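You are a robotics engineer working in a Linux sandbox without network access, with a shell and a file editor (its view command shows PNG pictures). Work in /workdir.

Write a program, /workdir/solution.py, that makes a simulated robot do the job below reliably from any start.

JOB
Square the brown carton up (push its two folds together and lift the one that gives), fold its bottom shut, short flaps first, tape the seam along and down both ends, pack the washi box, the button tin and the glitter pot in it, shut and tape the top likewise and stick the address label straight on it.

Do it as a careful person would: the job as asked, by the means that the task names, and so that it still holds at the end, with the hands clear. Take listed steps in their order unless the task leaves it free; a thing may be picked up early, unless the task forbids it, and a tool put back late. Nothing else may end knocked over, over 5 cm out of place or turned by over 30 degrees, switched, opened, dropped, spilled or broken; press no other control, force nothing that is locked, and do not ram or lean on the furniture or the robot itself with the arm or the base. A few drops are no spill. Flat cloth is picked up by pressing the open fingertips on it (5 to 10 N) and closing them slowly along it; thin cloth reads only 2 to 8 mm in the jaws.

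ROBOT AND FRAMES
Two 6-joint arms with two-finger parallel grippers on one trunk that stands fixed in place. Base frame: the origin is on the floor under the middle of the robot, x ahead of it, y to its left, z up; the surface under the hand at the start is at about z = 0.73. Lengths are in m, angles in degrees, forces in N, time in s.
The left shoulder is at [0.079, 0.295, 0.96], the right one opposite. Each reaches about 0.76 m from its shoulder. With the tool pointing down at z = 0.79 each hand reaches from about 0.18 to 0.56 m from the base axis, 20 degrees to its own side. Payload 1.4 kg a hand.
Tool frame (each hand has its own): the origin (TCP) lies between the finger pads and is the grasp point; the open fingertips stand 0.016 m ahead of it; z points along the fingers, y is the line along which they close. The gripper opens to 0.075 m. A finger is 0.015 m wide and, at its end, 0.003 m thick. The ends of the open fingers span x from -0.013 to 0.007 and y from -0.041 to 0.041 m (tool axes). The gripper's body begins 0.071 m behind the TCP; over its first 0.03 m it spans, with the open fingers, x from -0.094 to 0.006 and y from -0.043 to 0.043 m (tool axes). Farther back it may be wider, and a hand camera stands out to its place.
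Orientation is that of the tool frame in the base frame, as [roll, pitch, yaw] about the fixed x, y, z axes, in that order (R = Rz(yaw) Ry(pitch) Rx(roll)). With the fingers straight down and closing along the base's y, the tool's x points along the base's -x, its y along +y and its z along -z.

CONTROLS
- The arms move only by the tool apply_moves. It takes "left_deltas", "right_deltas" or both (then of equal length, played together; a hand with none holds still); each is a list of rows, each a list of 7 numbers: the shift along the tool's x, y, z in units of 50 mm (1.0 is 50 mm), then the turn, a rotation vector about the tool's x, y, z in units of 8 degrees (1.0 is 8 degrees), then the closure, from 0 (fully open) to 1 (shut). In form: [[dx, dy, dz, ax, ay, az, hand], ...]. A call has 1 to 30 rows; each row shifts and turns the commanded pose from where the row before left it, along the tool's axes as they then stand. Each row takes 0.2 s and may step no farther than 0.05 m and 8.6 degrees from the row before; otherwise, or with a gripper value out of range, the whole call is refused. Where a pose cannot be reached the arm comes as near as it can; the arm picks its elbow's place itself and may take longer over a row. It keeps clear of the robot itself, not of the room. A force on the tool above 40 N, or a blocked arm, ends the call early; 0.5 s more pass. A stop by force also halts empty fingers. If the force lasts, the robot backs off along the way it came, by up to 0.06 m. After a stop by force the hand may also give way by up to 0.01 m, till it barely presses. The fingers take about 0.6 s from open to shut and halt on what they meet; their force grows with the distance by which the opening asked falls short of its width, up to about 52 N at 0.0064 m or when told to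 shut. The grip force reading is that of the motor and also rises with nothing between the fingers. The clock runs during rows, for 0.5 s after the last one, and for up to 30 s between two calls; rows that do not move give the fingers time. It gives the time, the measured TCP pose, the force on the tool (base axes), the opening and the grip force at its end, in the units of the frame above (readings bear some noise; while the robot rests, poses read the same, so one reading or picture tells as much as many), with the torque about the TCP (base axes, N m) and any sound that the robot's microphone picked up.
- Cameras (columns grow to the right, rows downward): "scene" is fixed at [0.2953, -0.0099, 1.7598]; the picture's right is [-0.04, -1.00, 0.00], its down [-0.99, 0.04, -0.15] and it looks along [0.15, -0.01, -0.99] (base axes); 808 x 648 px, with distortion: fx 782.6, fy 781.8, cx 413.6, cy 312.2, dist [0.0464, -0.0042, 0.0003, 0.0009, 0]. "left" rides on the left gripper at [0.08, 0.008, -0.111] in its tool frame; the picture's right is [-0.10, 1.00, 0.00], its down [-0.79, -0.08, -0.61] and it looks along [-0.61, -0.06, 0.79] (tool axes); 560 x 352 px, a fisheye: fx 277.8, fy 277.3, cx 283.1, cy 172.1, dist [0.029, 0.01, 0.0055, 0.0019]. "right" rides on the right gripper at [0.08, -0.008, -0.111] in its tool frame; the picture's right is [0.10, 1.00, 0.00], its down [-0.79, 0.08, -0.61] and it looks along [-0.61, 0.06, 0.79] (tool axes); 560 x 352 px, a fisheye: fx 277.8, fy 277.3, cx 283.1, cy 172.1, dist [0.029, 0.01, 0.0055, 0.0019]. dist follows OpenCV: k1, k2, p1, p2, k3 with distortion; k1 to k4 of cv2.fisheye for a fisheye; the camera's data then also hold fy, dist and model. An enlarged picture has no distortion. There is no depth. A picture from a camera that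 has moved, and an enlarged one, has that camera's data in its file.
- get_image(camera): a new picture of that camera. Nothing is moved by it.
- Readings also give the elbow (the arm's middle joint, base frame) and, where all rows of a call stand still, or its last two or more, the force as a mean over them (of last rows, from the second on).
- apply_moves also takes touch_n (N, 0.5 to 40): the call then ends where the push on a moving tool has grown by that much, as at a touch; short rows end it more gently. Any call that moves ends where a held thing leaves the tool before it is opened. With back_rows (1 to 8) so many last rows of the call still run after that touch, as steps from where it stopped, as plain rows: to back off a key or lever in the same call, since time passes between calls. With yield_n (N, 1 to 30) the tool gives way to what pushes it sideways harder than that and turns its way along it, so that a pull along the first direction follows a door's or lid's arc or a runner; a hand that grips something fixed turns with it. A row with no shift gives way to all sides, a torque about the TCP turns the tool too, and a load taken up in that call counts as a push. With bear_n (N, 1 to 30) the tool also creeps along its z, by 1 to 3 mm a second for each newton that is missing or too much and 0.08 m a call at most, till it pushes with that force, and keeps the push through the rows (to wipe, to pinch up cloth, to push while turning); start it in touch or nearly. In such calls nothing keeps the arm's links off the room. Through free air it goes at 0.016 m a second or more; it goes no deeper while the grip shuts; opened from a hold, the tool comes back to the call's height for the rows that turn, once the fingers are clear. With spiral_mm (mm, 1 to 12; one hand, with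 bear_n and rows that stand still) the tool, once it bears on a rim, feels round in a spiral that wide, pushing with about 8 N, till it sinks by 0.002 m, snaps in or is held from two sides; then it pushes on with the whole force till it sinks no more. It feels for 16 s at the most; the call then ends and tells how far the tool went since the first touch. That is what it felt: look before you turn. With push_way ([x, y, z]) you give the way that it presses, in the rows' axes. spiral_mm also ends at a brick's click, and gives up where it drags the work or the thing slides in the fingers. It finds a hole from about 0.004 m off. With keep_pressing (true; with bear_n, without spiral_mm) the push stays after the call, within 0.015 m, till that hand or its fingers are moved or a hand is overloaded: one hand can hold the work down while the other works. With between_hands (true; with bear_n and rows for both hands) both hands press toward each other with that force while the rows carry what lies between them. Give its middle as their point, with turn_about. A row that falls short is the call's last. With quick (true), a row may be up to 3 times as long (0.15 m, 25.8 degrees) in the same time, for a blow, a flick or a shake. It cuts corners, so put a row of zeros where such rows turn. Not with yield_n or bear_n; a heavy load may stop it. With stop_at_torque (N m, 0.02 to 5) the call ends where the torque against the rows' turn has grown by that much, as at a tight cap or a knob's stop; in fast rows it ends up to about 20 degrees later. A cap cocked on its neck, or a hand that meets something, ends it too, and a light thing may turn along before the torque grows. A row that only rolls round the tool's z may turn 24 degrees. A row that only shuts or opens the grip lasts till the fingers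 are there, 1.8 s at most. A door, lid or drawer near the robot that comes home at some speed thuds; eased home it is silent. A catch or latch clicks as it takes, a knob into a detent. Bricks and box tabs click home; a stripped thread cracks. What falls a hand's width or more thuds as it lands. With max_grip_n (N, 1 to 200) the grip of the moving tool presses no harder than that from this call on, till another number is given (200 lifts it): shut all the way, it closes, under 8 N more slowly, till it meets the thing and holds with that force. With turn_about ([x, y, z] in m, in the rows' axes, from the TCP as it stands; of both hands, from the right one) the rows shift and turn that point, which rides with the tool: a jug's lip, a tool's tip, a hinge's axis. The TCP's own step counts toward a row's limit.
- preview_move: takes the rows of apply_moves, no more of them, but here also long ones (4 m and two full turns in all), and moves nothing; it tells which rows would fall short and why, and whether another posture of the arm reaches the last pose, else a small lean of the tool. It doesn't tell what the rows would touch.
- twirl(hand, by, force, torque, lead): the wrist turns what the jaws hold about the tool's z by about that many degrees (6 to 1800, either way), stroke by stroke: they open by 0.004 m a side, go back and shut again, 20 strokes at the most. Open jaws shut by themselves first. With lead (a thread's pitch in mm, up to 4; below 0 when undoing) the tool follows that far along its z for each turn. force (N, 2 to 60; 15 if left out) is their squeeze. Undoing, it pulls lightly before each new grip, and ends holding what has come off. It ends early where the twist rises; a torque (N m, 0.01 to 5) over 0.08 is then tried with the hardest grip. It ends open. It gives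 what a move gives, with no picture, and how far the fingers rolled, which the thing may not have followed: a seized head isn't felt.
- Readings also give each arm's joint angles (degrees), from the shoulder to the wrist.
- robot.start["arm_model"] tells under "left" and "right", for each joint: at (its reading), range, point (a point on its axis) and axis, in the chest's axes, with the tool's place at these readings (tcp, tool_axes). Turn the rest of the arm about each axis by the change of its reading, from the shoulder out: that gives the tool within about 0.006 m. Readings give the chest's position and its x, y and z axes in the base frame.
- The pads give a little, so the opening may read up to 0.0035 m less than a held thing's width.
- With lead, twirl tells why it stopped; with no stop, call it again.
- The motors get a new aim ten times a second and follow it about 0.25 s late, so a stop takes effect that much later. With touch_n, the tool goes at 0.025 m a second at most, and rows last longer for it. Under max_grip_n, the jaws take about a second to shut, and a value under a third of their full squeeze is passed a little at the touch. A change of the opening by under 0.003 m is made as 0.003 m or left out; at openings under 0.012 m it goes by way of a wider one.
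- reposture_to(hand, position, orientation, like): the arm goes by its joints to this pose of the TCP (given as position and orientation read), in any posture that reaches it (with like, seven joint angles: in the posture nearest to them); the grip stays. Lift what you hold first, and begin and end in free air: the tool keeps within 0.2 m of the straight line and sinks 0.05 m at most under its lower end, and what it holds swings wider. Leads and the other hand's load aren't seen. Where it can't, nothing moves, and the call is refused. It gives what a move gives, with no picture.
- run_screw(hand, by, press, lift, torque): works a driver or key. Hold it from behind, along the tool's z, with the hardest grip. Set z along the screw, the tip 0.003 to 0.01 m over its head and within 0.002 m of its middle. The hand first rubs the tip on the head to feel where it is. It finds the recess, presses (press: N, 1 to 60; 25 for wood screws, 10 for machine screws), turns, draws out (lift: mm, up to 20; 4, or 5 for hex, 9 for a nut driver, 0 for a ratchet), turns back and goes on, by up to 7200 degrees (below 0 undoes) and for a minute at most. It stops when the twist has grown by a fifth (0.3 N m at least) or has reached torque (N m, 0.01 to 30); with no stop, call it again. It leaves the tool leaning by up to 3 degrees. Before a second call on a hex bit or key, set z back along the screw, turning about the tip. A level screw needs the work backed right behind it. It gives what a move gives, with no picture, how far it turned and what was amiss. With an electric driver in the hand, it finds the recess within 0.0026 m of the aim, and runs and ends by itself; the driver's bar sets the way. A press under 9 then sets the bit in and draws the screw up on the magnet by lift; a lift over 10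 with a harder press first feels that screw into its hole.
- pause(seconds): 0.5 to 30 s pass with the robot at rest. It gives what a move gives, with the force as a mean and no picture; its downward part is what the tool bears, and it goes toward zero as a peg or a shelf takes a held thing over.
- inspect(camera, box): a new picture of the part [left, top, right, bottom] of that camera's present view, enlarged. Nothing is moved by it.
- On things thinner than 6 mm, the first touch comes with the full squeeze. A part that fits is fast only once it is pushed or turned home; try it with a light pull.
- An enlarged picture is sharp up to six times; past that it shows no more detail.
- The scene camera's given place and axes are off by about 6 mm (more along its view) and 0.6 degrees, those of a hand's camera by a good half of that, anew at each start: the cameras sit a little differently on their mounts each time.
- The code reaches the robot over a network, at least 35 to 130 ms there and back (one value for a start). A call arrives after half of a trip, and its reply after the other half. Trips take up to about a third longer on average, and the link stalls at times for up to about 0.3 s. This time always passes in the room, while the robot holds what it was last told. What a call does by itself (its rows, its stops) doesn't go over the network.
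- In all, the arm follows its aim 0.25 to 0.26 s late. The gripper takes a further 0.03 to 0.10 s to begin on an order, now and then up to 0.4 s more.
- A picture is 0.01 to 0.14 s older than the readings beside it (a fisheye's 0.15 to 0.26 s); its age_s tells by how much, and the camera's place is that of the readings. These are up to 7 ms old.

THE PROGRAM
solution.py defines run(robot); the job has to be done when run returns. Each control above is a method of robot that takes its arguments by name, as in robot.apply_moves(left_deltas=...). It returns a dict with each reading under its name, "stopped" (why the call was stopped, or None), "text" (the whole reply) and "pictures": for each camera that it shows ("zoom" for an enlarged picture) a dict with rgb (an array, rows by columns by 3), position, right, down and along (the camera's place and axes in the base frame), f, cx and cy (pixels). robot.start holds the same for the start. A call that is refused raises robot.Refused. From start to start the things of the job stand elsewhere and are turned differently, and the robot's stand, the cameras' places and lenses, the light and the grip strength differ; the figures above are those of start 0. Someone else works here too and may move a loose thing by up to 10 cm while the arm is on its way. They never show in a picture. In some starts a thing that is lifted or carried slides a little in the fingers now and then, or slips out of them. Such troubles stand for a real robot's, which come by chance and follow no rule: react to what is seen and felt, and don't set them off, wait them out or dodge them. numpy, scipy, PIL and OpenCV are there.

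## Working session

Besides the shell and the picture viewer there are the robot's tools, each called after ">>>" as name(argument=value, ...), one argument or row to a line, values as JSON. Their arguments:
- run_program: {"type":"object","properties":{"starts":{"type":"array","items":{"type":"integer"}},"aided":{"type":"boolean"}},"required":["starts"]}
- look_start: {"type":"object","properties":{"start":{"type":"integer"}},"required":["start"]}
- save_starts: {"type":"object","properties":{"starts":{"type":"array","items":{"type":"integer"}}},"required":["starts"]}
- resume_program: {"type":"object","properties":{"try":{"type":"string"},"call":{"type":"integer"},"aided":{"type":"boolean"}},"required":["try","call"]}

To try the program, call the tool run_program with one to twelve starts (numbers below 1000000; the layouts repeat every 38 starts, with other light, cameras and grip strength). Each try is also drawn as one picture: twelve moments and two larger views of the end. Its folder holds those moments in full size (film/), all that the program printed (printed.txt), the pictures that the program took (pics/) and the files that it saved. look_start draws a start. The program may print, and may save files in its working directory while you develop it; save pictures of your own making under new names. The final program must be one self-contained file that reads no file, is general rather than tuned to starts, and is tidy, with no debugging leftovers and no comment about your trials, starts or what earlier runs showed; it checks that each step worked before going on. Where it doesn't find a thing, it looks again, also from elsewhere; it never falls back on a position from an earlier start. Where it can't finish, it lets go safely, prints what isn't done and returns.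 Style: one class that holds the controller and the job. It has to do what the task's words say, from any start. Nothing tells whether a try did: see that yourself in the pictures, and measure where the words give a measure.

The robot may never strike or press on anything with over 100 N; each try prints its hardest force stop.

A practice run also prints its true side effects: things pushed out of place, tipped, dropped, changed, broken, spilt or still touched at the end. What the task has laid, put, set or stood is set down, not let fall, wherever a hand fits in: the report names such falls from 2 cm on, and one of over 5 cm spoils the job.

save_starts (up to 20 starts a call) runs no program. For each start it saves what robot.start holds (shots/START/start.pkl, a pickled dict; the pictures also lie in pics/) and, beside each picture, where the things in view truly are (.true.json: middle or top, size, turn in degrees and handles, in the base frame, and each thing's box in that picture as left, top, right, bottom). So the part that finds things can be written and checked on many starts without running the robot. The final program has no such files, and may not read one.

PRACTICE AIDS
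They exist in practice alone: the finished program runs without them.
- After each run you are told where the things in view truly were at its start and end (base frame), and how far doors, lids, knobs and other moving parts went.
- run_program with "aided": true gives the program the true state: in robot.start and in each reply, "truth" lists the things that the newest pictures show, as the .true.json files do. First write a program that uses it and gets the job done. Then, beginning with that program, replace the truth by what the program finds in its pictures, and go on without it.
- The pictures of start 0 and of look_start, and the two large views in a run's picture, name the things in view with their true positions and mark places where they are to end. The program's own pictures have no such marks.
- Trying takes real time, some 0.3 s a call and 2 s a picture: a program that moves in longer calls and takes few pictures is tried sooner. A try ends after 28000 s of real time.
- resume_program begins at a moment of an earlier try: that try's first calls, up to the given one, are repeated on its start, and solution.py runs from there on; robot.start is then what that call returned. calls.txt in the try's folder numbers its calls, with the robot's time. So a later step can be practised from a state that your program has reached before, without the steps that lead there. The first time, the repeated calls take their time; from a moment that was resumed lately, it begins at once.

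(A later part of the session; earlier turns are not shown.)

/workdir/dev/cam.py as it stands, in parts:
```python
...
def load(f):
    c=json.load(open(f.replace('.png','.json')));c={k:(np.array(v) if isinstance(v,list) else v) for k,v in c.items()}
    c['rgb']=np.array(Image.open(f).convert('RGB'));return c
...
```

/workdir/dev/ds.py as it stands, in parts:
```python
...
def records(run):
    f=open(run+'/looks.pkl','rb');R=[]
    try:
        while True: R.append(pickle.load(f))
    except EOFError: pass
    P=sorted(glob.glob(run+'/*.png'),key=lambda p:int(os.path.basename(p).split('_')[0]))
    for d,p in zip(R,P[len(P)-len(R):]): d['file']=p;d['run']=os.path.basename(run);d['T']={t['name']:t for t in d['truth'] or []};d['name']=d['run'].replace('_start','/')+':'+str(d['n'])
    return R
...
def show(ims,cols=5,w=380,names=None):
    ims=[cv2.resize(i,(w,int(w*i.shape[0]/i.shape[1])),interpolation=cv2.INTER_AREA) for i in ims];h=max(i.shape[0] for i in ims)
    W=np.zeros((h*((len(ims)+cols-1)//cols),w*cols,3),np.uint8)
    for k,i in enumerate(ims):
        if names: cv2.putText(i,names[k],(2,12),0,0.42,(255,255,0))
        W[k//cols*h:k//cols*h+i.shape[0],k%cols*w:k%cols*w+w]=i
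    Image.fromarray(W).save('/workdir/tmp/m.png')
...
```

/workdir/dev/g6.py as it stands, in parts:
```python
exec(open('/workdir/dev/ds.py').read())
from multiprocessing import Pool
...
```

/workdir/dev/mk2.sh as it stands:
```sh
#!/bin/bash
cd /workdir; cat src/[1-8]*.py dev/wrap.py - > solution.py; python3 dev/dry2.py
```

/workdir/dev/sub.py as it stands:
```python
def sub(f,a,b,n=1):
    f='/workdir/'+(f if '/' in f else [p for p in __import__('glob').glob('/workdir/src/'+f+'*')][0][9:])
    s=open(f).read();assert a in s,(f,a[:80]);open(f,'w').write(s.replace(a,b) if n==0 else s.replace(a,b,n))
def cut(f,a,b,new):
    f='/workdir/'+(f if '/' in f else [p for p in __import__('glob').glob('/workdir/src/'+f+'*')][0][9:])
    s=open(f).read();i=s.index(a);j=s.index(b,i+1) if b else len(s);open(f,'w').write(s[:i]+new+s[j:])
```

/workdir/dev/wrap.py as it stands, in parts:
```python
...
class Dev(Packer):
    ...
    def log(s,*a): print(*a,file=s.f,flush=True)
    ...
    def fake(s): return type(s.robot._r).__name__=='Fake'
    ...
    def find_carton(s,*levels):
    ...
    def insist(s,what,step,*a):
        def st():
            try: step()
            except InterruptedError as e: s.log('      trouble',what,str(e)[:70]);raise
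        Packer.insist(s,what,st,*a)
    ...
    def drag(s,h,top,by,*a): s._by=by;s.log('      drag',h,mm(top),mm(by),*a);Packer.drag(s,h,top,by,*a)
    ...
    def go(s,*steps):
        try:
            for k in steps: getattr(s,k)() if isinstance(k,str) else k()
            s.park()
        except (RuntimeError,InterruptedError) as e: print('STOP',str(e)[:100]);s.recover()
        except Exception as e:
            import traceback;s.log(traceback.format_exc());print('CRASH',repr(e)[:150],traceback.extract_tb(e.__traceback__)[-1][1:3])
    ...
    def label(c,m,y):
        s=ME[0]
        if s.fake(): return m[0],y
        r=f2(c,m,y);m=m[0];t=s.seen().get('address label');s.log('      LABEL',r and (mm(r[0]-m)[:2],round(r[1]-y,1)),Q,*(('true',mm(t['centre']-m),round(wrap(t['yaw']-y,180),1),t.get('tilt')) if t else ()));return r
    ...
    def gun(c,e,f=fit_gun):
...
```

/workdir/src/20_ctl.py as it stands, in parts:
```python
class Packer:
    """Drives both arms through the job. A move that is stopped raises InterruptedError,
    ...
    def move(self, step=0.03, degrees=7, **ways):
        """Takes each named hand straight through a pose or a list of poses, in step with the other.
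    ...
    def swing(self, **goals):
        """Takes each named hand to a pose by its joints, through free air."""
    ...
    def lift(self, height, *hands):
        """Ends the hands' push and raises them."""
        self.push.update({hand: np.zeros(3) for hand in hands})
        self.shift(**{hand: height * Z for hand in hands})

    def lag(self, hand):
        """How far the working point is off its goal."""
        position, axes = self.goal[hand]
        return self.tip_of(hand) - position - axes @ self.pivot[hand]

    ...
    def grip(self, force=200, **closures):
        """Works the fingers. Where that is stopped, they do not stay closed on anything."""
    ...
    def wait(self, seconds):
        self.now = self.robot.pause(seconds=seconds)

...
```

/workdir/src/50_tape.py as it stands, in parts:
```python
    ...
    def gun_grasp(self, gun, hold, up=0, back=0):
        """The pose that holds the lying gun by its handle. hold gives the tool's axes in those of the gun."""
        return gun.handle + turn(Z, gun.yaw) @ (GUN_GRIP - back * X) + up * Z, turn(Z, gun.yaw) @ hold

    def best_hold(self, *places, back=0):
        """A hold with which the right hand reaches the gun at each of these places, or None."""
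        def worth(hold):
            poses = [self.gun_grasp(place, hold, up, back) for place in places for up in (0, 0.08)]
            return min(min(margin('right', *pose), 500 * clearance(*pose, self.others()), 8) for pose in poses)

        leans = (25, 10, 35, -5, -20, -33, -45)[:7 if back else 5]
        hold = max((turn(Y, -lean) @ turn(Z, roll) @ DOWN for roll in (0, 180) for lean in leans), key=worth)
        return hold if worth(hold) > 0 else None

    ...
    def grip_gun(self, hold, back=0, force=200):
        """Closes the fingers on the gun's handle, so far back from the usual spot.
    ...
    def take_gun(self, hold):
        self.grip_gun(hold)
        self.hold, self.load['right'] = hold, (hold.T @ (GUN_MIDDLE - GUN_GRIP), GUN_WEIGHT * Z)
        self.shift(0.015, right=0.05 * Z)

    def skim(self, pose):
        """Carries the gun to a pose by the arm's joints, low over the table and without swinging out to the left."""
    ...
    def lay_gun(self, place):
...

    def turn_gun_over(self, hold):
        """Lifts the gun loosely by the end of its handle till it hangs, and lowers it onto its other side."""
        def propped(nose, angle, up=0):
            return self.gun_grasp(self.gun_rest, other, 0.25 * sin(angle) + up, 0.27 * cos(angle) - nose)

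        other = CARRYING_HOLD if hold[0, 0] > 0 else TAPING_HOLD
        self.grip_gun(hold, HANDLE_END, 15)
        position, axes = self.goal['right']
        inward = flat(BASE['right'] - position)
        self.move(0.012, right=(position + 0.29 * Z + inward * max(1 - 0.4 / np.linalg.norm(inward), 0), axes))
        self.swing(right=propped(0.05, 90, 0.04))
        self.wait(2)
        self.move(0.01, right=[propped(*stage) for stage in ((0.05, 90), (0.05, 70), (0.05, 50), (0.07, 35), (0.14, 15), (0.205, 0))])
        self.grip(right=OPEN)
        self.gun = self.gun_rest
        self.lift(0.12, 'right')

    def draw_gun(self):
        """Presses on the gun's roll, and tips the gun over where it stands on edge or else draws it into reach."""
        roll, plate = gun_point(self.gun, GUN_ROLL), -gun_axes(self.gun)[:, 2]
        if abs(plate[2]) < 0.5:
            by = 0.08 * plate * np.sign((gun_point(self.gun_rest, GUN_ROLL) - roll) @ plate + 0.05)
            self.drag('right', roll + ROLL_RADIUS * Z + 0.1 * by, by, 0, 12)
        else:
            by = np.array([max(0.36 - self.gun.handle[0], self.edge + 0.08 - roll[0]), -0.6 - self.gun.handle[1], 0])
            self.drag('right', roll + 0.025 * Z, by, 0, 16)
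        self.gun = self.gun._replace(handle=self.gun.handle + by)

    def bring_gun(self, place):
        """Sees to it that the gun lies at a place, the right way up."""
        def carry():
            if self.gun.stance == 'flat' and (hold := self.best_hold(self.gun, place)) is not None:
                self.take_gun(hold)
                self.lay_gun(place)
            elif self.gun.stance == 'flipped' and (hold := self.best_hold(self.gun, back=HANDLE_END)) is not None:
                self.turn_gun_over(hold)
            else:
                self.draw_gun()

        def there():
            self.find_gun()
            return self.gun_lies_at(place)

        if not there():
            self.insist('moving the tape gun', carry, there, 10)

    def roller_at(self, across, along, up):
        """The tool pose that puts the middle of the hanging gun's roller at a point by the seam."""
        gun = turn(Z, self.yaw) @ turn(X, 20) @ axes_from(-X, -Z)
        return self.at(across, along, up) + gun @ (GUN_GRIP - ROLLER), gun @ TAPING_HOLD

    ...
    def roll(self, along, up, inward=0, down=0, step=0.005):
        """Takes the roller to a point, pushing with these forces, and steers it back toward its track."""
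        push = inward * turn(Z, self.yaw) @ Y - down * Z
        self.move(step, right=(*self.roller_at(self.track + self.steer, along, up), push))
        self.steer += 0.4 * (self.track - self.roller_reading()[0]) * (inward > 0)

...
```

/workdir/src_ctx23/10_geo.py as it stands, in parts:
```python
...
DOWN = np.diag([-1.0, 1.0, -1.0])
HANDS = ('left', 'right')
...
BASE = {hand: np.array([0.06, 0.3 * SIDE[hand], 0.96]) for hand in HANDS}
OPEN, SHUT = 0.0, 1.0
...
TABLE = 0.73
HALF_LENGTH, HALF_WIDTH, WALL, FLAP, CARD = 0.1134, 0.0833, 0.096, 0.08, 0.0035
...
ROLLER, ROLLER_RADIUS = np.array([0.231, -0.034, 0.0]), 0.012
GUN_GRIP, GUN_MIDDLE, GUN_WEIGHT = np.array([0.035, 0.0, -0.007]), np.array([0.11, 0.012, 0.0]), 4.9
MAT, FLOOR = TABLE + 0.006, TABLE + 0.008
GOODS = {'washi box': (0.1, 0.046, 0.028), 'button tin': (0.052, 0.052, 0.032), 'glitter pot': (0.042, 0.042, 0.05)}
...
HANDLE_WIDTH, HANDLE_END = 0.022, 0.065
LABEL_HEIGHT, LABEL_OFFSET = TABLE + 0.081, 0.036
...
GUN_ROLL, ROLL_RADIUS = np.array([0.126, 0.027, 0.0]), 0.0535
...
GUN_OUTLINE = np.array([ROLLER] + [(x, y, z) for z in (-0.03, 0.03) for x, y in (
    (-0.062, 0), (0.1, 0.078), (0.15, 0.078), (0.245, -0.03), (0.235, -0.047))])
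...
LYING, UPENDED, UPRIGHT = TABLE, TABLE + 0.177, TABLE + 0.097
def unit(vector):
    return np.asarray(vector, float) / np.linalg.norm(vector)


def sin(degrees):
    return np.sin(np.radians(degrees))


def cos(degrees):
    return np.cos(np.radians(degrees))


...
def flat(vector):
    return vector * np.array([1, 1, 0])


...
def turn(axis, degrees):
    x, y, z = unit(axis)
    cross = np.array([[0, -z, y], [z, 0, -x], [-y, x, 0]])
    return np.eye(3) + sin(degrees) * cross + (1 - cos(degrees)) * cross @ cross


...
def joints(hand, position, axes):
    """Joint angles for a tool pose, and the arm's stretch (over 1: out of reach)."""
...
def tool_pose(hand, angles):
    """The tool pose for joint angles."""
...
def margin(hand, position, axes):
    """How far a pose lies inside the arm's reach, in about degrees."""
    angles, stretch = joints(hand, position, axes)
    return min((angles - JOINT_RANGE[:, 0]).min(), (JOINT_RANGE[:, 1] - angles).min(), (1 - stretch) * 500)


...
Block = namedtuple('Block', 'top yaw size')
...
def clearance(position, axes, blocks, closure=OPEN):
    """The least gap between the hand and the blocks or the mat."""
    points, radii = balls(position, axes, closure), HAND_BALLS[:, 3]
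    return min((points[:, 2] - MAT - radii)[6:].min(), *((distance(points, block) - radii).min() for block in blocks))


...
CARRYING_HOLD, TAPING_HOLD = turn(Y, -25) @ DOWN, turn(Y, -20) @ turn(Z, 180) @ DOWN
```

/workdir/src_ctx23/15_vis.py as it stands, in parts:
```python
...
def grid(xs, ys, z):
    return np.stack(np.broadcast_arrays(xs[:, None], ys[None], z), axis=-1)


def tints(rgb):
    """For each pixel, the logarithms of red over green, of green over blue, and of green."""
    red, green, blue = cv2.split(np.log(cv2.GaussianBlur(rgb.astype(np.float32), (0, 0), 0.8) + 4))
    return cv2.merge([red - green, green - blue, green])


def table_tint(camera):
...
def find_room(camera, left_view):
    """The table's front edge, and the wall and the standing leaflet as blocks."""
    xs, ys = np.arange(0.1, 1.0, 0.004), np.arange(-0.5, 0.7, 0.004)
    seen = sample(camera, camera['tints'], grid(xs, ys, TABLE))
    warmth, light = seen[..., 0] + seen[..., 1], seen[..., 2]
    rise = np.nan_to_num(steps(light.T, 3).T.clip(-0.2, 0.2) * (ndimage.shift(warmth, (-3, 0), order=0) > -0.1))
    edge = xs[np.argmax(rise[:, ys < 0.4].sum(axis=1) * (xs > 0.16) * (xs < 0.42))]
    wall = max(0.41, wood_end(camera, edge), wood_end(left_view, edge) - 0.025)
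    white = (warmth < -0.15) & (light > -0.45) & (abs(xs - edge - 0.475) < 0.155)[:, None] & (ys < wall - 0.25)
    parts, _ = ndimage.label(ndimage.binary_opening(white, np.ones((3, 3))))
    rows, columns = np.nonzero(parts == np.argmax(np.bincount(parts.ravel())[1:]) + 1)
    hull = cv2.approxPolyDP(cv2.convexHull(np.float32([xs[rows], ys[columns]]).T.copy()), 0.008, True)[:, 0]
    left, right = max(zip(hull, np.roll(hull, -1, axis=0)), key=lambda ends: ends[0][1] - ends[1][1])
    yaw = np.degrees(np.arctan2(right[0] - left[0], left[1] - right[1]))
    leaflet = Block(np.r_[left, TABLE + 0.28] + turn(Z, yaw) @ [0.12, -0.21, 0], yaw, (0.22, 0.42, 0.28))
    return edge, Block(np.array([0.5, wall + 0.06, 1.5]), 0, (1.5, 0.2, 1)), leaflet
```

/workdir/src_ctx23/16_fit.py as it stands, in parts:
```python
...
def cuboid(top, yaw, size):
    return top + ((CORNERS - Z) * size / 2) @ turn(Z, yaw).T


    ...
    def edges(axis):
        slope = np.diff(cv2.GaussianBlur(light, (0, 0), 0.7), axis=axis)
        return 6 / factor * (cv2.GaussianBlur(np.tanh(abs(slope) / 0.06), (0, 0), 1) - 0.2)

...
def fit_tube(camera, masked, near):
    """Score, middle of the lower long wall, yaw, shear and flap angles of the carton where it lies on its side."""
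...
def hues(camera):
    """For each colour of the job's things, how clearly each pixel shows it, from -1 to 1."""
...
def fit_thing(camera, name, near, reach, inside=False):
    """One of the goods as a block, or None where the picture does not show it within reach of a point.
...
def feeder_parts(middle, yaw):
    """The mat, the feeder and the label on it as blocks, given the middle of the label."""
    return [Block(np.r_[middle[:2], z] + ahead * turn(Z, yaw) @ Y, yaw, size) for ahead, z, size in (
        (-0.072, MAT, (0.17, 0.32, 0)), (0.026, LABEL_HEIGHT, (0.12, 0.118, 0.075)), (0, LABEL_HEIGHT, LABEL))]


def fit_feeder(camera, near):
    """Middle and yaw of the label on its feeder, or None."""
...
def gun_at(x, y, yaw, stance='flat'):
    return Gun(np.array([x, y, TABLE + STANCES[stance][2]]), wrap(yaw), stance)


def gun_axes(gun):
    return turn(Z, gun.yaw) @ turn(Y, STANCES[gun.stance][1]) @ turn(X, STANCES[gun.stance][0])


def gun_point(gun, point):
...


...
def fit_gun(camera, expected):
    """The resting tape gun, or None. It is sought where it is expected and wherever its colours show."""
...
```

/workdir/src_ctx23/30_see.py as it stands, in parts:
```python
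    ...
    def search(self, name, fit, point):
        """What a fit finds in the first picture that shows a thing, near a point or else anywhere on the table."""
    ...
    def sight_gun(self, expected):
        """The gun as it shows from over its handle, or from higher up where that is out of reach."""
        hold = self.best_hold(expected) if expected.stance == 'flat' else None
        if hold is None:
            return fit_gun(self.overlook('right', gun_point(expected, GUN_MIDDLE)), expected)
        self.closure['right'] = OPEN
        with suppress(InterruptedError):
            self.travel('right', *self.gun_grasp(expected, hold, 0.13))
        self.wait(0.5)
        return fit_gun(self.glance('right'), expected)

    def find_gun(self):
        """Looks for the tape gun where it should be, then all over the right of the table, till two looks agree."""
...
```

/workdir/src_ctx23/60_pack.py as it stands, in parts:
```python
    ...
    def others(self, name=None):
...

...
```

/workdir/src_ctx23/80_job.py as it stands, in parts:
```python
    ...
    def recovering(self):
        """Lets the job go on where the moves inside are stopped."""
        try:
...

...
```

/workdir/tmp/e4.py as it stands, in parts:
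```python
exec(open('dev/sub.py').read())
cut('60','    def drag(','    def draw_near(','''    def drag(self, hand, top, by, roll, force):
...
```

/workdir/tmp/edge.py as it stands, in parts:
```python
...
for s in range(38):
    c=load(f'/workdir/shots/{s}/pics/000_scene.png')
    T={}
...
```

```bash
cd /workdir; dev/sm 152_start251 "^ (gun|trouble|drag)|stopped" 100 | awk '!/gun None/' | uniq | head -60
```

```text
 gun flat [413 -615] 5 err [4 -8 0] 5 0
 gun flat [416 -616] 4 err [7 -9 0] 4 0
 gun flat [376 -658] 26 err [7 -6 0] 5 0
 gun flat [374 -659] 25 err [6 -7 0] 4 0
 gun flat [374 -647] 25 err [6 5 0] 4 0
 gun flat [463 -624] 24 err [3 0 0] 4 0
 gun flat [464 -632] 24 err [4 -8 0] 4 0
 gun flat [467 -629] 24 err [7 -5 0] 4 0
 gun flat [377 -659] 24 err [5 -7 0] 3 0
 gun flat [379 -647] 25 err [7 5 0] 4 0
 drag left [694 84 768] [-50 87 0] -90 5
 drag left [775 204 752] [-61 -22 0] -90 0
 gun flat [384 -660] 24 err [8 -6 0] 4 0
 gun flat [383 -649] 24 err [7 5 0] 4 0
627 1127 tape_half:mo r [511 -393 837] e [17 -9 53] [-2 -3 -1] F [0 -1 0] o 26 m 37 stopped in row 1
 trouble taping stopped in row 10 (left hand): the force on the tool passed its limit 
 gun on its roll [630 -650] 125 err [1 14 0] 4 90
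 gun on its roll [634 -661] 123 err [5 3 0] 2 90
 drag right [558 -558 833] [-67 -43 0] 0 12
 gun flipped [576 -682] 125 err [1 5 1] 4 176
 gun flipped [576 -686] 125 err [1 2 1] 4 176
 drag right [527 -567 784] [-139 86 0] 0 16
 gun flipped [466 -616] 126 err [6 5 1] 4 176
 gun flipped [448 -615] 126 err [-12 6 1] 4 176
711 1284 turn_gun_:mo r [362 -690 766] e [5 -31 28] [-6 -5 3] F [1 -3 0] o 60 m 40 stopped in row 17
 trouble moving the tape gun stopped in row 17 (right hand): the force on the tool passed its limit
 gun on its roll [387 -746] -57 err [-2 -5 0] 7 90
 gun on its roll [380 -754] -59 err [-9 -13 0] 5 90
 drag right [453 -859 833] [68 42 0] 0 12
 gun on its roll [385 -766] -58 err [-4 -25 0] 6 90
 gun on its roll [379 -752] -58 err [-10 -11 0] 6 90
 drag right [452 -856 833] [68 42 0] 0 12
 gun on its roll [382 -760] -58 err [-7 -19 0] 6 90
 gun on its roll [380 -754] -58 err [-9 -13 0] 6 90
 drag right [455 -858 833] [68 42 0] 0 12
 gun on its roll [386 -769] -58 err [-2 -28 0] 6 90
 gun on its roll [379 -753] -58 err [-9 -12 0] 6 90
 drag right [453 -857 833] [68 42 0] 0 12
 gun on its roll [382 -762] -58 err [-6 -21 0] 6 90
 gun on its roll [381 -755] -58 err [-7 -14 0] 6 90
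 drag right [455 -859 833] [68 42 0] 0 12
 gun on its roll [384 -765] -58 err [-4 -24 0] 6 90
 gun on its roll [379 -754] -58 err [-9 -13 0] 6 90
 drag right [454 -858 833] [68 42 0] 0 12
 gun on its roll [381 -760] -58 err [-7 -19 0] 6 90
 gun on its roll [380 -754] -58 err [-8 -13 0] 6 90
 drag right [454 -858 833] [68 42 0] 0 12
 gun on its roll [384 -766] -58 err [-4 -25 0] 6 90
 gun on its roll [379 -753] -58 err [-9 -12 0] 6 90
```

```bash
cd /workdir; cat > tmp/gm.py <<'E'
import glob
exec(''.join(open(f).read() for f in sorted(glob.glob('src/[1-8]*.py'))))
b=Packer.__new__(Packer)
def bh(self,*places,back=0,leans=(25,10,35,-5,-20)):
    def worth(hold):
        poses = [self.gun_grasp(place, hold, up, back) for place in places for up in (0, 0.08)]
        return min(min(margin('right', *pose), 500 * clearance(*pose, self.others()), 30) for pose in poses)
    return max((round(worth(turn(Y, -lean) @ turn(Z, roll) @ DOWN)),lean,roll) for roll in (0, 180) for lean in leans)
for edge,py in((.2,-.21),(.3,-.21),(.36,-.21),(.36,-.15)):
    b.things={'trunk': Block(0.855 * Z, 0, (0.32, 0.94, 1)),'carton':Block(np.array([.46,py,UPENDED+.05]),15,(.177,.237,.1))}
    rest=gun_at(np.clip(edge + 0.07, 0.3, 0.4), -0.65, 24);print(edge,py)
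    for st in('flat','flipped'):
      out=[]
      for yaw in range(-180,180,20):
        g=gun_at(0,0,yaw,st);roll=gun_point(g,GUN_ROLL)
        y=cuboid(*b.things['carton'])[:,1].min()-.05-(GUN_OUTLINE@gun_axes(g)[1]).max()
        g=gun_at(max(edge+.08,.36)-roll[0],min(y,-.52),yaw,st)
        out.append(f"{yaw}:{bh(b,g)[0]}/{bh(b,g,rest)[0]}" if st=='flat' else f"{yaw}:{bh(b,g,back=HANDLE_END)[0]}/{bh(b,g,back=HANDLE_END,leans=(-33,-45))[0]}")
      print('  ',st,*out)
E
python3 tmp/gm.py; dev/lg2 152_start251 703 716 150 | grep -v "^wall"
```

```text
0.2 -0.21
   flat -180:29/17 -160:29/17 -140:29/20 -120:30/30 -100:30/30 -80:30/30 -60:26/26 -40:20/20 -20:16/16 0:20/20 20:30/30 40:30/30 60:29/20 80:29/17 100:29/17 120:29/17 140:29/17 160:29/17
   flipped -180:26/21 -160:26/21 -140:26/21 -120:26/21 -100:16/2 -80:23/2 -60:27/2 -40:10/2 -20:9/2 0:14/2 20:16/2 40:26/21 60:26/21 80:26/21 100:26/21 120:26/21 140:26/21 160:26/21
0.3 -0.21
   flat -180:29/10 -160:29/10 -140:29/15 -120:30/30 -100:30/30 -80:30/30 -60:30/30 -40:20/14 -20:20/12 0:20/15 20:30/30 40:30/30 60:29/18 80:29/13 100:29/10 120:29/10 140:29/10 160:29/10
   flipped -180:26/21 -160:26/21 -140:26/21 -120:26/21 -100:16/2 -80:17/1 -60:27/0 -40:16/2 -20:9/2 0:14/2 20:22/2 40:26/21 60:26/21 80:26/21 100:26/21 120:26/21 140:26/21 160:26/21
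0.36 -0.21
   flat -180:29/-3 -160:29/-3 -140:28/9 -120:23/22 -100:30/30 -80:30/30 -60:30/30 -40:30/30 -20:26/22 0:27/27 20:30/30 40:30/30 60:29/19 80:29/7 100:28/-3 120:22/-3 140:27/-3 160:29/-3
   flipped -180:-15/21 -160:-15/21 -140:8/14 -120:12/13 -100:21/4 -80:16/-19 -60:27/-19 -40:27/-8 -20:16/1 0:16/2 20:27/2 40:26/20 60:26/21 80:26/21 100:26/21 120:21/21 140:11/21 160:-1/21
0.36 -0.15
   flat -180:29/-3 -160:29/-3 -140:28/9 -120:23/22 -100:30/30 -80:30/30 -60:30/30 -40:30/30 -20:26/22 0:27/27 20:30/30 40:30/30 60:26/24 80:29/12 100:29/7 120:29/-2 140:29/-3 160:29/-3
   flipped -180:-15/21 -160:-15/21 -140:8/14 -120:12/13 -100:27/4 -80:27/-19 -60:27/-19 -40:27/-8 -20:16/1 0:16/2 20:27/2 40:27/12 60:26/21 80:26/21 100:26/21 120:26/21 140:25/21 160:0/21
703 1255 grip_gun:tr r [487 -645 807] e [0 -1 -3] [0 0 0] F [4 -3 0] o 75 m 21 
704 get_image right
gun flipped [448 -615] 126 err [-12 6 1] 4 176
705 1258 grip_gun:mo r [471 -644 738] e [3 -1 1] [0 0 -1] F [-1 1 1] o 75 m 45 
706 1262 grip_gun:gr r [473 -644 736] e [5 -1 -1] [0 -1 -1] F [3 -2 1] o 22 m 45 
707 1268 turn_gun_:mo r [375 -566 1020] e [5 -5 -7] [-1 0 0] F [0 0 -6] o 22 m 14 
708 1271 turn_gun_:sw r [459 -613 1024] e [-3 0 -3] [0 1 -2] F [-5 4 -8] o 22 m 4 
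709 pause 2
710 1280 turn_gun_:mo r [308 -726 902] e [-49 -66 165] [-9 -7 4] F [0 2 17] o 47 m 16 
711 1284 turn_gun_:mo r [362 -690 766] e [5 -31 28] [-6 -5 3] F [1 -3 0] o 60 m 40 stopped in row 17 (right hand): the force on the tool passed its li
trouble moving the tape gun stopped in row 17 (right hand): the force on the tool passed its limit
recover
712 1285 recover:li r [365 -693 823] e [3 -3 -2] [-1 -1 0] F [3 -4 -2] o 45 m 35 
713 1287 rise:li r [365 -691 884] e [3 -1 -2] [-1 0 0] F [-1 2 -2] o 21 m 26 
714 1291 park:sw r [9 -597 1034] e [1 -2 -6] [0 0 2] F [-2 -3 2] o 0 m 32 
715 reposture_to clock: 1291.4 left_position: [0.2724, 0.2877, 1.0541] left_orientation: [-179.3, 35.4, 177.7] left_contact_force: [-1.8, -1.0, -3.2] 
716 reposture_to clock: 1292.2 left_position: [0.2725, 0.2878, 1.0538] left_orientation: [-179.4, 35.3, 177.5] left_contact_force: [-1.2, -1.1, -2.0] 
```

```bash
cd /workdir; cat > tmp/e.py <<'E'
exec(open('dev/sub.py').read())
sub('50',"leans = (25, 10, 35, -5, -20, -33, -45)[:7 if back else 5]","leans = (25, 10, 35, -5, -20, -33)[:6 if back else 5]")
cut('50','    def turn_gun_over(','        def there():','''    def turn_gun_over(self, hold):
        """Lifts the gun loosely by the end of its handle till it hangs, tilts it past upright and lowers it onto its other side."""
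        def propped(nose, angle, up=0):
            tilt = max(15 - 60 * hold[0, 2], 0) * min(angle / 70, 1)
            return self.gun_grasp(self.gun_rest, turn(Y, -tilt) @ other, 0.25 * sin(angle) + up, 0.27 * cos(angle) - nose)

        other = CARRYING_HOLD if hold[0, 0] > 0 else TAPING_HOLD
        self.grip_gun(hold, HANDLE_END, 15)
        position, axes = self.goal['right']
        inward = flat(BASE['right'] - position)
        with suppress(InterruptedError):
            self.move(0.012, right=(position + 0.29 * Z + inward * max(1 - 0.4 / np.linalg.norm(inward), 0), axes))
            self.swing(right=propped(0.05, 90, 0.04))
            self.wait(2)
            for stage in ((0.05, 90), (0.05, 70), (0.05, 58), (0.05, 47), (0.07, 35), (0.1, 25), (0.14, 15), (0.205, 0)):
                if self.lag('right')[2] < 0.025:
                    self.move(0.01, right=propped(*stage))
        self.grip(right=OPEN)
        self.gun = self.gun_rest
        self.lift(0.12, 'right')

    def draw_gun(self, aside):
        """Presses on the gun's roll, so far off its middle, and tips the gun over where it stands on edge or else draws it into reach."""
        roll, plate = gun_point(self.gun, GUN_ROLL), -gun_axes(self.gun)[:, 2]
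        if abs(plate[2]) < 0.5:
            def risk(way):
                return max(np.linalg.norm(flat(roll + way - BASE['right'])) - 0.66, self.edge + 0.05 - (roll + way)[0], 0)

            by = min((0.08 * plate, -0.08 * plate), key=risk)
            self.drag('right', roll + ROLL_RADIUS * Z + (0.008 + aside) * unit(by), by, 0, 12)
        else:
            room = cuboid(*self.things['carton'])[:, 1].min() - (self.gun.handle + GUN_OUTLINE @ gun_axes(self.gun).T)[:, 1].max()
            by = np.array([max(self.edge + 0.09, 0.37) - roll[0], min(room - 0.06, -0.54 - self.gun.handle[1]), 0])
            self.drag('right', roll + 0.025 * Z + aside * Y, by + 0.02 * unit(by), 0, 16)
        self.gun = self.gun._replace(handle=self.gun.handle + by)

    def bring_gun(self, place):
        """Sees to it that the gun lies at a place, the right way up. Where one hold cannot take it there, it is laid down on the way."""
        def carry():
            if self.gun.stance == 'flipped' and (hold := self.best_hold(self.gun, back=HANDLE_END)) is not None:
                return self.turn_gun_over(hold)
            for stop in (place, gun_at(self.gun_rest.handle[0], -0.6, 45)):
                if self.gun.stance == 'flat' and (hold := self.best_hold(self.gun, stop)) is not None:
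                    self.take_gun(hold)
                    return self.lay_gun(stop)
            return self.draw_gun(next(asides))

''')
sub('50',"""        if not there():
            self.insist('moving the tape gun', carry, there, 10)""","""        asides = iter((0, 0, 0.015, -0.015, 0.03, -0.03) * 2)
        if not there():
            self.insist('moving the tape gun', carry, there, 12)""")
sub('30',"        if hold is None:\n            return fit_gun(self.overlook","        if hold is None or hold[0, 2] < 0:\n            return fit_gun(self.overlook")
E
python3 tmp/e.py; cat >> tmp/gm.py <<'E'
    stop=gun_at(rest.handle[0],-.6,45);out=[]
    for yaw in range(-180,180,20):
        g=gun_at(0,0,yaw);roll=gun_point(g,GUN_ROLL)
        y=cuboid(*b.things['carton'])[:,1].min()-.06-(GUN_OUTLINE@gun_axes(g)[1]).max()
        g=gun_at(max(edge+.09,.37)-roll[0],min(y,-.54),yaw);out.append(f"{yaw}:{bh(b,g,stop)[0]}")
    print('   STOP',bh(b,stop,rest),gun_point(stop,ROLLER),*out)
E
python3 tmp/gm.py | grep STOP; cat > tmp/harness.py <<'E'
def run(robot):
    b=Dev(robot)
    def cycles():
        rng=np.random.default_rng(int(abs(robot.start['right_position'][1])*1e5))
        for i in range(1 if b.fake() else 6):
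            with b.recovering():
                b.take_gun(TAPING_HOLD);b.pivot['right']=TAPING_HOLD.T@(ROLLER-GUN_GRIP)
                end=b.roller_at(0,-HALF_LENGTH-0.062,TABLE+0.05-b.level)
                part=min(1,rng.uniform(.4,1.3))
                way=[joints('right',*e)[0] for e in(b.goal['right'],end)];p,R=tool_pose('right',way[0]+part*(way[1]-way[0]))
                low=p[2]+(((GUN_OUTLINE-GUN_GRIP)@b.hold)@R[2]).min()
                b.skim((p+(TABLE+rng.uniform(.035,.07)-low)*Z,R))
                b.grip(right=OPEN);b.hold=None;b.log('      trouble DROP',round(part,2))
                raise InterruptedError('x')
            t=b.now['clock'];b.find_carton();b.bring_gun(b.gun_rest);print('ok',round(b.now['clock']-t),end=' ')
    b.go('prepare','open_carton',cycles)
E
dev/mk2.sh < tmp/harness.py; python3 -c "
import json;e=json.load(open('dev/edges.json'));print({k:round(v,2) for k,v in (e.items() if isinstance(e,dict) else enumerate(e))})"
```

```text
   STOP (26, 10, 0) [ 0.4873833  -0.46069996  0.759     ] -180:27 -160:27 -140:27 -120:26 -100:26 -80:26 -60:26 -40:20 -20:20 0:23 20:26 40:26 60:27 80:27 100:27 120:27 140:27 160:27
   STOP (30, 25, 0) [ 0.5573833  -0.46069996  0.759     ] -180:20 -160:21 -140:24 -120:30 -100:30 -80:30 -60:30 -40:22 -20:20 0:26 20:30 40:30 60:24 80:24 100:20 120:20 140:20 160:20
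   STOP (30, 25, 0) [ 0.5873833  -0.46069996  0.759     ] -180:17 -160:17 -140:17 -120:18 -100:30 -80:30 -60:30 -40:30 -20:30 0:30 20:30 40:30 60:24 80:17 100:15 120:9 140:14 160:17
   STOP (30, 25, 0) [ 0.5873833  -0.46069996  0.759     ] -180:17 -160:17 -140:17 -120:18 -100:30 -80:30 -60:30 -40:30 -20:30 0:30 20:30 40:30 60:26 80:23 100:17 120:17 140:17 160:17
eased call 35 right 4 [ 23.  63.  14.  96.  93. -67.] 1.014
eased call 38 right 6 [ 24.  56.  14. 100.  95. -66.] 1.027
ok 5 dry ok 52 calls 102 s
{'0': 0.31, '1': 0.22, '2': 0.34, '3': 0.36, '4': 0.36, '5': 0.19, '6': 0.34, '7': 0.16, '8': 0.34, '9': 0.34, '10': 0.3, '11': 0.25, '12': 0.24, '13': 0.26, '14': 0.36, '15': 0.24, '16': 0.19, '17': 0.25, '18': 0.29, '19': 0.34, '20': 0.25, '21': 0.2, '22': 0.35, '23': 0.29, '24': 0.26, '25': 0.3, '26': 0.3, '27': 0.3, '28': 0.3, '29': 0.25, '30': 0.16, '31': 0.32, '32': 0.26, '33': 0.35, '34': 0.2, '35': 0.18, '36': 0.26, '37': 0.2}
```

>>> run_program(
  starts=[3,12],
  aided=true,
)

```text
start 3: the program ran to its end; ended at 809 s after 559 calls; force stops 1, the hardest at 40 N; side effects: none; picture: runs/156_start3/film.png
truly, at the start (base frame, m): brown carton middle [0.478, -0.199, 0.732], turned -78.0 degrees; washi box middle [0.681, 0.235, 0.75], turned 132.0 degrees; brown carton inside top [0.437, -0.208, 0.813], turned -78.0 degrees; button tin middle [0.653, 0.143, 0.752], turned 145.0 degrees; glitter pot middle [0.589, 0.206, 0.761], turned 135.0 degrees; address label middle [0.539, 0.091, 0.811], turned 135.0 degrees; brown carton left bottom flap middle [0.388, -0.188, 0.738], turned to 0.0 degrees (shut 90.0, open 0.0); brown carton front bottom flap middle [0.391, -0.218, 0.732], turned to 0.0 degrees (shut 90.0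, open 0.0); brown carton left wall middle [0.471, -0.17, 0.738], turned to 2.0 degrees (shut 90.0, open 0.0); label feeder middle [0.521, 0.073, 0.773], turned 135.0 degrees; brown carton back bottom flap middle [0.425, -0.375, 0.741], turned to 0.0 degrees (shut 90.0, open 0.0); brown carton left top flap middle [0.554, -0.152, 0.738], turned to 0.0 degrees (shut 90.0, open 0.0); brown carton front top flap middle [0.565, -0.18, 0.732], turned to 0.0 degrees (shut 90.0, open 0.0); brown carton back wall middle [0.512, -0.356, 0.741], turned to 178.0 degrees (shut 90.0, open 0.0); card mat middle [0.59, 0.143, 0.733], turned 135.0 degrees; brown carton back top flap middle [0.599, -0.337, 0.741], turned to 0.0 degrees (shut 90.0, open 0.0)
truly, at the end (base frame, m): brown carton middle [0.381, -0.07, 0.859], turned -93.0 degrees; washi box middle [0.681, 0.236, 0.75], turned 132.0 degrees; brown carton inside top [0.463, -0.075, 0.901], turned -93.0 degrees; button tin middle [0.654, 0.144, 0.752], turned 145.0 degrees; glitter pot middle [0.59, 0.207, 0.761], turned 135.0 degrees; address label middle [0.539, 0.094, 0.811], turned 136.0 degrees; brown carton left bottom flap middle [0.463, 0.007, 0.944], turned to 1.1 degrees (shut 90.0, open 0.0); brown carton front bottom flap middle [0.382, -0.07, 0.948], turned to 1.1 degrees (shut 90.0, open 0.0); brown carton left wall middle [0.463, 0.008, 0.859], turned to 68.5 degrees (shut 90.0, open 0.0); label feeder middle [0.521, 0.075, 0.773], turned 136.0 degrees; brown carton left top flap middle [0.462, 0.007, 0.774], turned to 1.4 degrees (shut 90.0, open 0.0)
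truly, parts that move: brown carton left bottom flap turns from 90 (shut) to 0 (open) degrees: 0 at the start, 0 to 8.8 on the way, 1.1 at the end; brown carton front bottom flap turns from 90 (shut) to 0 (open) degrees: 0 at the start, 0 to 2.4 on the way, 1.1 at the end; brown carton left wall turns from 90 (shut) to 0 (open) degrees: 2 at the start, 2 to 135 on the way, 68.5 at the end; brown carton back bottom flap turns from 90 (shut) to 0 (open) degrees: 0 at the start, -16 to 7 on the way, 1.3 at the end; brown carton left top flap turns from 90 (shut) to 0 (open) degrees: 0 at the start, 0 to 2.6 on the way, 1.4 at the end; brown carton front top flap turns from 90 (shut) to 0 (open) degrees: 0 at the start, 0 to 1.5 on the way, 1.1 at the end; brown carton back wall turns from 90 (shut) to 0 (open) degrees: 178 at the start, 45 to 178 on the way, 111.5 at the end; brown carton back top flap turns from 90 (shut) to 0 (open) degrees: 0 at the start, -0.3 to 0 on the way, -0.1 at the end
ok 6 ok 90 ok 108 ok 82 ok 111 ok 57

start 12: the program ran to its end; ended at 1012 s after 664 calls; force stops 2, the hardest at 41 N; side effects: none; picture: runs/156_start12/film.png
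truly, at the start (base frame, m): washi box middle [0.477, 0.251, 0.75], turned -173.0 degrees; brown carton inside top [0.391, -0.195, 0.813], turned -90.0 degrees; button tin middle [0.536, 0.175, 0.752], turned -160.0 degrees; glitter pot middle [0.447, 0.16, 0.761], turned -170.0 degrees; address label middle [0.511, 0.052, 0.811], turned -170.0 degrees; brown carton left bottom flap middle [0.349, -0.165, 0.738], turned to 0.0 degrees (shut 90.0, open 0.0); brown carton front bottom flap middle [0.345, -0.195, 0.732], turned to 0.0 degrees (shut 90.0, open 0.0); brown carton left wall middle [0.434, -0.165, 0.738], turned to 2.0 degrees (shut 90.0, open 0.0); label feeder middle [0.515, 0.027, 0.773], turned -170.0 degrees; brown carton back bottom flap middle [0.345, -0.355, 0.741], turned to 0.0 degrees (shut 90.0, open 0.0); brown carton left top flap middle [0.519, -0.165, 0.738], turned to 0.0 degrees (shut 90.0, open 0.0); card mat middle [0.499, 0.123, 0.733], turned -170.0 degrees; brown carton front top flap middle [0.522, -0.195, 0.732], turned to 0.0 degrees (shut 90.0, open 0.0); brown carton back wall middle [0.434, -0.355, 0.741], turned to 178.0 degrees (shut 90.0, open 0.0); brown carton right bottom flap middle [0.349, -0.385, 0.735], turned to -0.0 degrees (shut 90.0, open 0.0); brown carton right wall middle [0.434, -0.385, 0.735], turned to 2.0 degrees (shut 90.0, open 0.0)
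truly, at the end (base frame, m): brown carton middle [0.396, -0.163, 0.859], turned -72.0 degrees; washi box middle [0.478, 0.255, 0.75], turned -173.0 degrees; brown carton inside top [0.474, -0.138, 0.901], turned -72.0 degrees; button tin middle [0.537, 0.179, 0.752], turned -160.0 degrees; glitter pot middle [0.448, 0.164, 0.761], turned -170.0 degrees; address label middle [0.514, 0.06, 0.811], turned -171.0 degrees; brown carton left bottom flap middle [0.443, -0.045, 0.944], turned to 1.2 degrees (shut 90.0, open 0.0); brown carton left wall middle [0.443, -0.044, 0.859], turned to 80.6 degrees (shut 90.0, open 0.0); card mat middle [0.5, 0.127, 0.733], turned -170.0 degrees
truly, parts that move: brown carton left bottom flap turns from 90 (shut) to 0 (open) degrees: 0 at the start, -0.9 to 2.9 on the way, 1.2 at the end; brown carton front bottom flap turns from 90 (shut) to 0 (open) degrees: 0 at the start, -0.5 to 5.6 on the way, -0.5 at the end; brown carton left wall turns from 90 (shut) to 0 (open) degrees: 2 at the start, 2 to 135 on the way, 80.6 at the end; brown carton back bottom flap turns from 90 (shut) to 0 (open) degrees: 0 at the start, -15 to 5.2 on the way, -2.4 at the end; brown carton left top flap turns from 90 (shut) to 0 (open) degrees: 0 at the start, 0 to 5 on the way, 1.3 at the end; brown carton front top flap turns from 90 (shut) to 0 (open) degrees: 0 at the start, 0 to 1.7 on the way, 1 at the end; brown carton back wall turns from 90 (shut) to 0 (open) degrees: 178 at the start, 45 to 178 on the way, 99.4 at the end; brown carton right bottom flap turns from 90 (shut) to 0 (open) degrees: -0 at the start, -2.2 to 0.2 on the way, -1.3 at the end
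ok 88 ok 36 ok 91 ok 65 ok 162 ok 95
```

```bash
cd /workdir; cat > dev/gseq.py <<'E'
import glob,re,sys
for f in sorted(glob.glob(f'runs/{sys.argv[1]}*/log.txt')):
    out=f.split('/')[1];g=''
    for m in open(f):
        m=re.sub(r'\s+',' ',m).replace('[ ','[')
        if m[:1].isdigit(): n=m.split()[0]
        elif m[1:2].isdigit(): n=m.split()[0]
        if m.startswith(' gun') and 'None' not in m: g=re.search(r'gun (.*?) (\[.*?\]) (-?\d+)',m);g=f'{g[1][-4:]}{g[2]}{g[3]}'
        if m.startswith(' gun None'): out+=' ?'
        if 'DROP' in m or m.startswith(' trouble') and 'held thing' in m: out+=f'\n {n}:'
        elif 'passed its' in m and not m.startswith(' trouble'): out+=f' FORCE@{n}'
        for key,c in(('take_gun:sh','T'),('turn_gun_:sw','O'),(' drag ','D'),(' trouble moving','!')):
            if key in m: out+=' '+g+c+(n+m[29:45] if c=='!' else n if c=='O' else '')
    print(out)
E
python3 dev/gseq.py 156
```

```text
156_start12 flat[355 -610]1T FORCE@82 FORCE@82 FORCE@145 FORCE@145 flat[317 -665]24T
 236: roll[472 -529]104D flat[577 -428]148T flat[305 -645]22T
 304: flat[405 -647]58T flat[314 -648]23T
 347: ? flat[570 -593]101D ? ? flat[399 -563]94T flat[304 -649]22T
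 422: roll[355 -600]66D flat[405 -621]55T flat[322 -650]24T
 483: roll[544 -632]97D flat[640 -603]97D ? ? ? flat[393 -599]84!548the tape gun is  ? ? flat[385 -582]84T flat[331 -631]22T
 595: roll[559 -616]100D flat[638 -589]99D flat[411 -593]84T
156_start3 flat[448 -551]-18T flat[397 -649]23T flat[395 -655]24T
 159: ? roll[432 -598]80D flat[485 -589]63T flat[406 -594]45T flat[407 -652]24T
 246: roll[530 -451]122D flat[655 -280]-179T flat[389 -600]44T flat[410 -649]23T
 334: roll[476 -612]88D flat[541 -600]79D flat[469 -530]83T flat[408 -652]23T
 411: roll[538 -553]109D FORCE@448 flat[580 -508]101!449stopped in row 1 flat[578 -492]101T flat[414 -580]43T flat[406 -651]24T
 506: flat[551 -578]92T flat[414 -577]43T
```

```bash
cd /workdir; export OMP_NUM_THREADS=1; cat > tmp/br.py <<'E'
exec(open('dev/ds.py').read())
seen={}
for p in sorted(glob.glob('shots/*/pics/000_scene.png')+glob.glob('data/*/000_scene.png')):
    s=int(p.split('/')[1].split('start')[-1])
    if s in seen: continue
    r=[]
    for k in('scene','left','right'):
        c=cam.load(p.replace('scene',k));t=table_tint(c);g=np.exp(t[2]);r.append(np.round([g*np.exp(t[0])-4,g-4,g/np.exp(t[1])-4]).astype(int))
    seen[s]=r,p
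print(len(seen))
for i in range(3):
    o=sorted(seen,key=lambda s:-seen[s][0][i][0]);print([(s,*map(int,seen[s][0][i])) for s in o[:9]+o[len(o)//2:len(o)//2+1]+o[-2:]])
o=sorted(seen,key=lambda s:-seen[s][0][0][0])[:3]
show([cam.load(seen[s][1])['rgb'] for s in o]+[cam.load(seen[o[0]][1].replace('scene',k))['rgb'] for k in HANDS],3,520,[str(s) for s in o]+['l','r'])
E
python3 tmp/br.py
```

```text
164
[(243, 254, 254, 254), (23, 235, 214, 177), (25, 227, 216, 193), (1, 219, 218, 193), (44, 216, 185, 157), (170, 211, 191, 155), (213, 210, 187, 155), (163, 209, 181, 144), (12, 208, 186, 152), (17, 175, 160, 137), (240, 137, 122, 104), (99, 136, 123, 105)]
[(304, 231, 209, 174), (178, 221, 206, 174), (54, 221, 202, 166), (1, 220, 199, 166), (196, 215, 198, 174), (234, 215, 203, 174), (44, 213, 191, 164), (162, 208, 190, 164), (218, 208, 193, 160), (247, 169, 158, 136), (171, 107, 92, 79), (175, 106, 101, 85)]
[(28, 229, 210, 183), (1, 227, 199, 165), (218, 226, 210, 177), (22, 223, 198, 163), (46, 220, 194, 160), (304, 217, 194, 157), (243, 216, 190, 156), (317, 211, 189, 155), (13, 210, 209, 190), (169, 169, 150, 125), (307, 122, 105, 87), (240, 115, 102, 86)]
```

View /workdir/tmp/m.png

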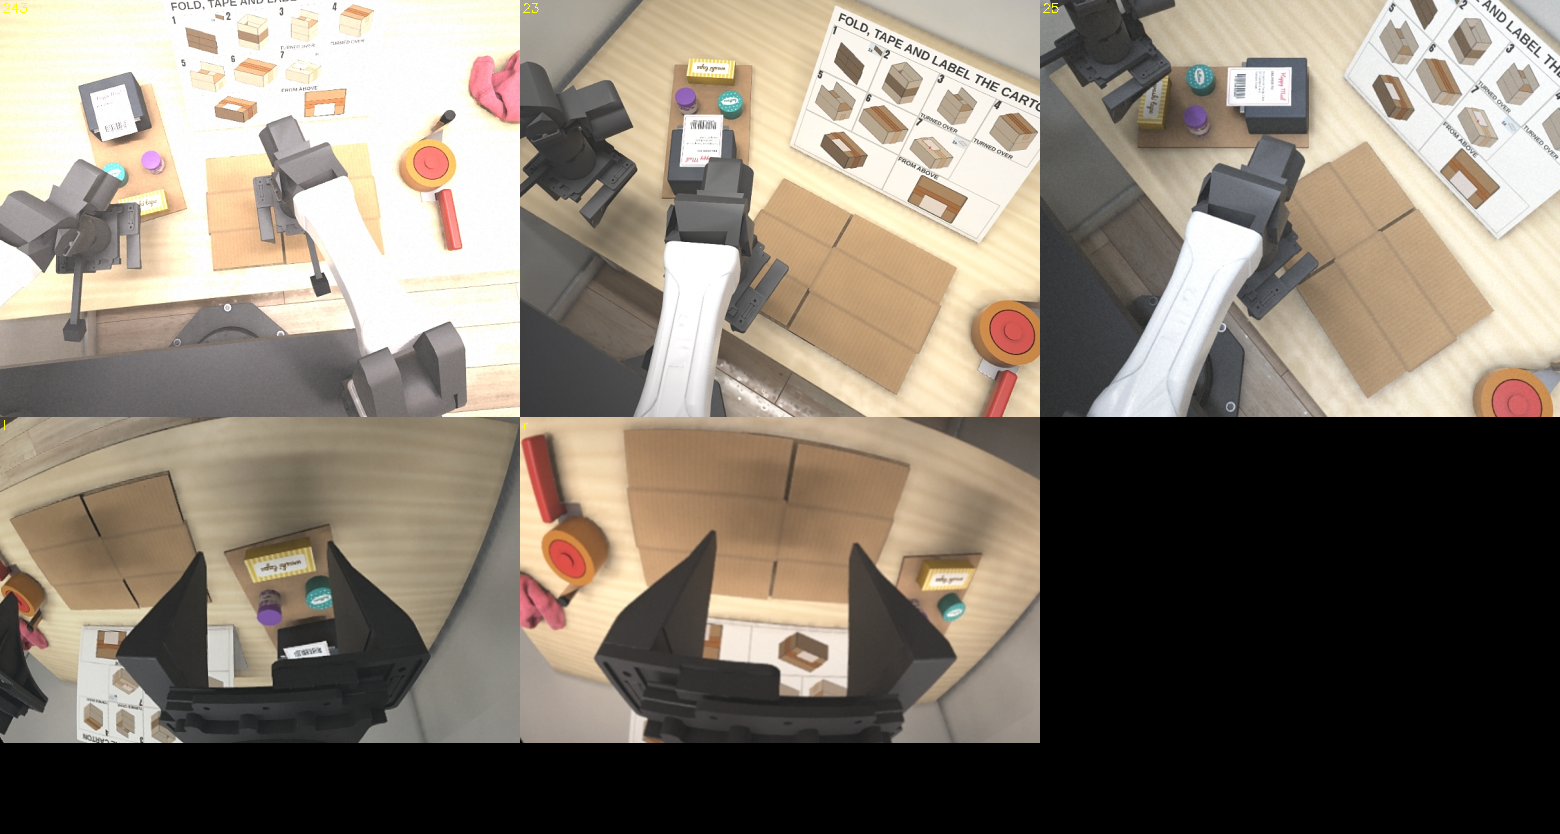

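```bash
cd /workdir; export OMP_NUM_THREADS=1; ls data/152_start243 | head; cat > tmp/br2.py <<'E'
exec(open('dev/ds.py').read())
print(np.array([table_tint(cam.load(f'shots/{s}/pics/000_scene.png')) for s in range(300,310)]).T)
c=cam.load(sorted(glob.glob('data/152_start243/*scene.png'))[-1])
T=tints(c['rgb']);g=grid(np.arange(0.37, 0.72, 0.005), np.arange(-0.7, 0.42, 0.005), TABLE)
W=np.array([.09,.17,np.log(300)])
c['tints']=((T-W)*(c['rgb'][...,1:2]<238)).astype(np.float32)
l=cam.load('data/152_start243/000_left.png');l['tints']=tints(l['rgb'])-table_tint(l)
try: print(find_room(c,l))
except Exception as e: print(repr(e))
h=hues(c)
d=records('data/152_start243')[0];print({n:(t['centre'],t['yaw']) for n,t in d['T'].items() if n in('brown carton','address label',*GOODS)})
f=fit_feeder(c,np.array([.51,.2,LABEL_HEIGHT]));print(f)
print(fit_tube(c,[cuboid(*feeder_parts(*f)[0])],np.array([.42,-.24,TABLE])))
for n in GOODS: print(fit_thing(c,n,np.array([.5,.2,MAT+GOODS[n][2]]),.25))
show([c['rgb']]+[np.dstack([np.uint8(127+127*h[k])]*3) for k in('brown','washi box','white')],4,400)
E
python3 tmp/br2.py
```

```text
000_left.json
000_left.png
000_right.json
000_right.png
000_scene.json
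000_scene.png
002_scene.json
002_scene.png
looks.pkl
[[0.08  0.084 0.102 0.134 0.109 0.137 0.09  0.123 0.08  0.038]
 [0.134 0.1   0.121 0.166 0.177 0.153 0.17  0.202 0.122 0.078]
 [5.102 5.232 5.124 5.174 5.174 4.958 5.154 4.983 5.071 5.216]]
ValueError('attempt to get argmax of an empty sequence')
{'brown carton': ([0.434, -0.145, 0.732], -90.0), 'washi box': ([0.461, 0.101, 0.75], -81.0), 'button tin': ([0.535, 0.163, 0.752], -68.0), 'glitter pot': ([0.553, 0.075, 0.761], -78.0), 'address label': ([0.658, 0.143, 0.811], -78.0)}
NoneTraceback (most recent call last):
  File "/workdir/tmp/br2.py", line 13, in <module>
    print(fit_tube(c,[cuboid(*feeder_parts(*f)[0])],np.array([.42,-.24,TABLE])))
                              ~~~~~~~~~~~~^^^^
TypeError: __main__.feeder_parts() argument after * must be an iterable, not NoneType
```

```bash
cd /workdir; cat > tmp/e.py <<'E'
exec(open('dev/sub.py').read())
sub('15',"""    parts, _ = ndimage.label(ndimage.binary_opening(white, np.ones((3, 3))))
""","""    parts, count = ndimage.label(ndimage.binary_opening(white, np.ones((3, 3))))
    if not count:
        raise RuntimeError('the scene camera does not tell the table from what is on it')
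""")
sub('tmp/harness.py',"else 6)","else 4)")
sub('tmp/harness.py',"uniform(.4,1.3)","uniform(.55,1.1)")
sub('tmp/harness.py',"            t=b.now['clock'];","""            b.find_gun()
            if b.gun.stance[:2]=='on':
                with b.recovering():
                    by=0.08*gun_axes(b.gun)[:,2];b.drag('right',gun_point(b.gun,GUN_ROLL)+ROLL_RADIUS*Z+.1*by,by,0,12)
            t=b.now['clock'];""")
E
python3 tmp/e.py; dev/mk2.sh < tmp/harness.py
```

```text
eased call 35 right 4 [ 23.  63.  14.  96.  93. -67.] 1.014
eased call 38 right 6 [ 24.  56.  14. 100.  95. -66.] 1.027
ok 8 dry ok 55 calls 111 s
```

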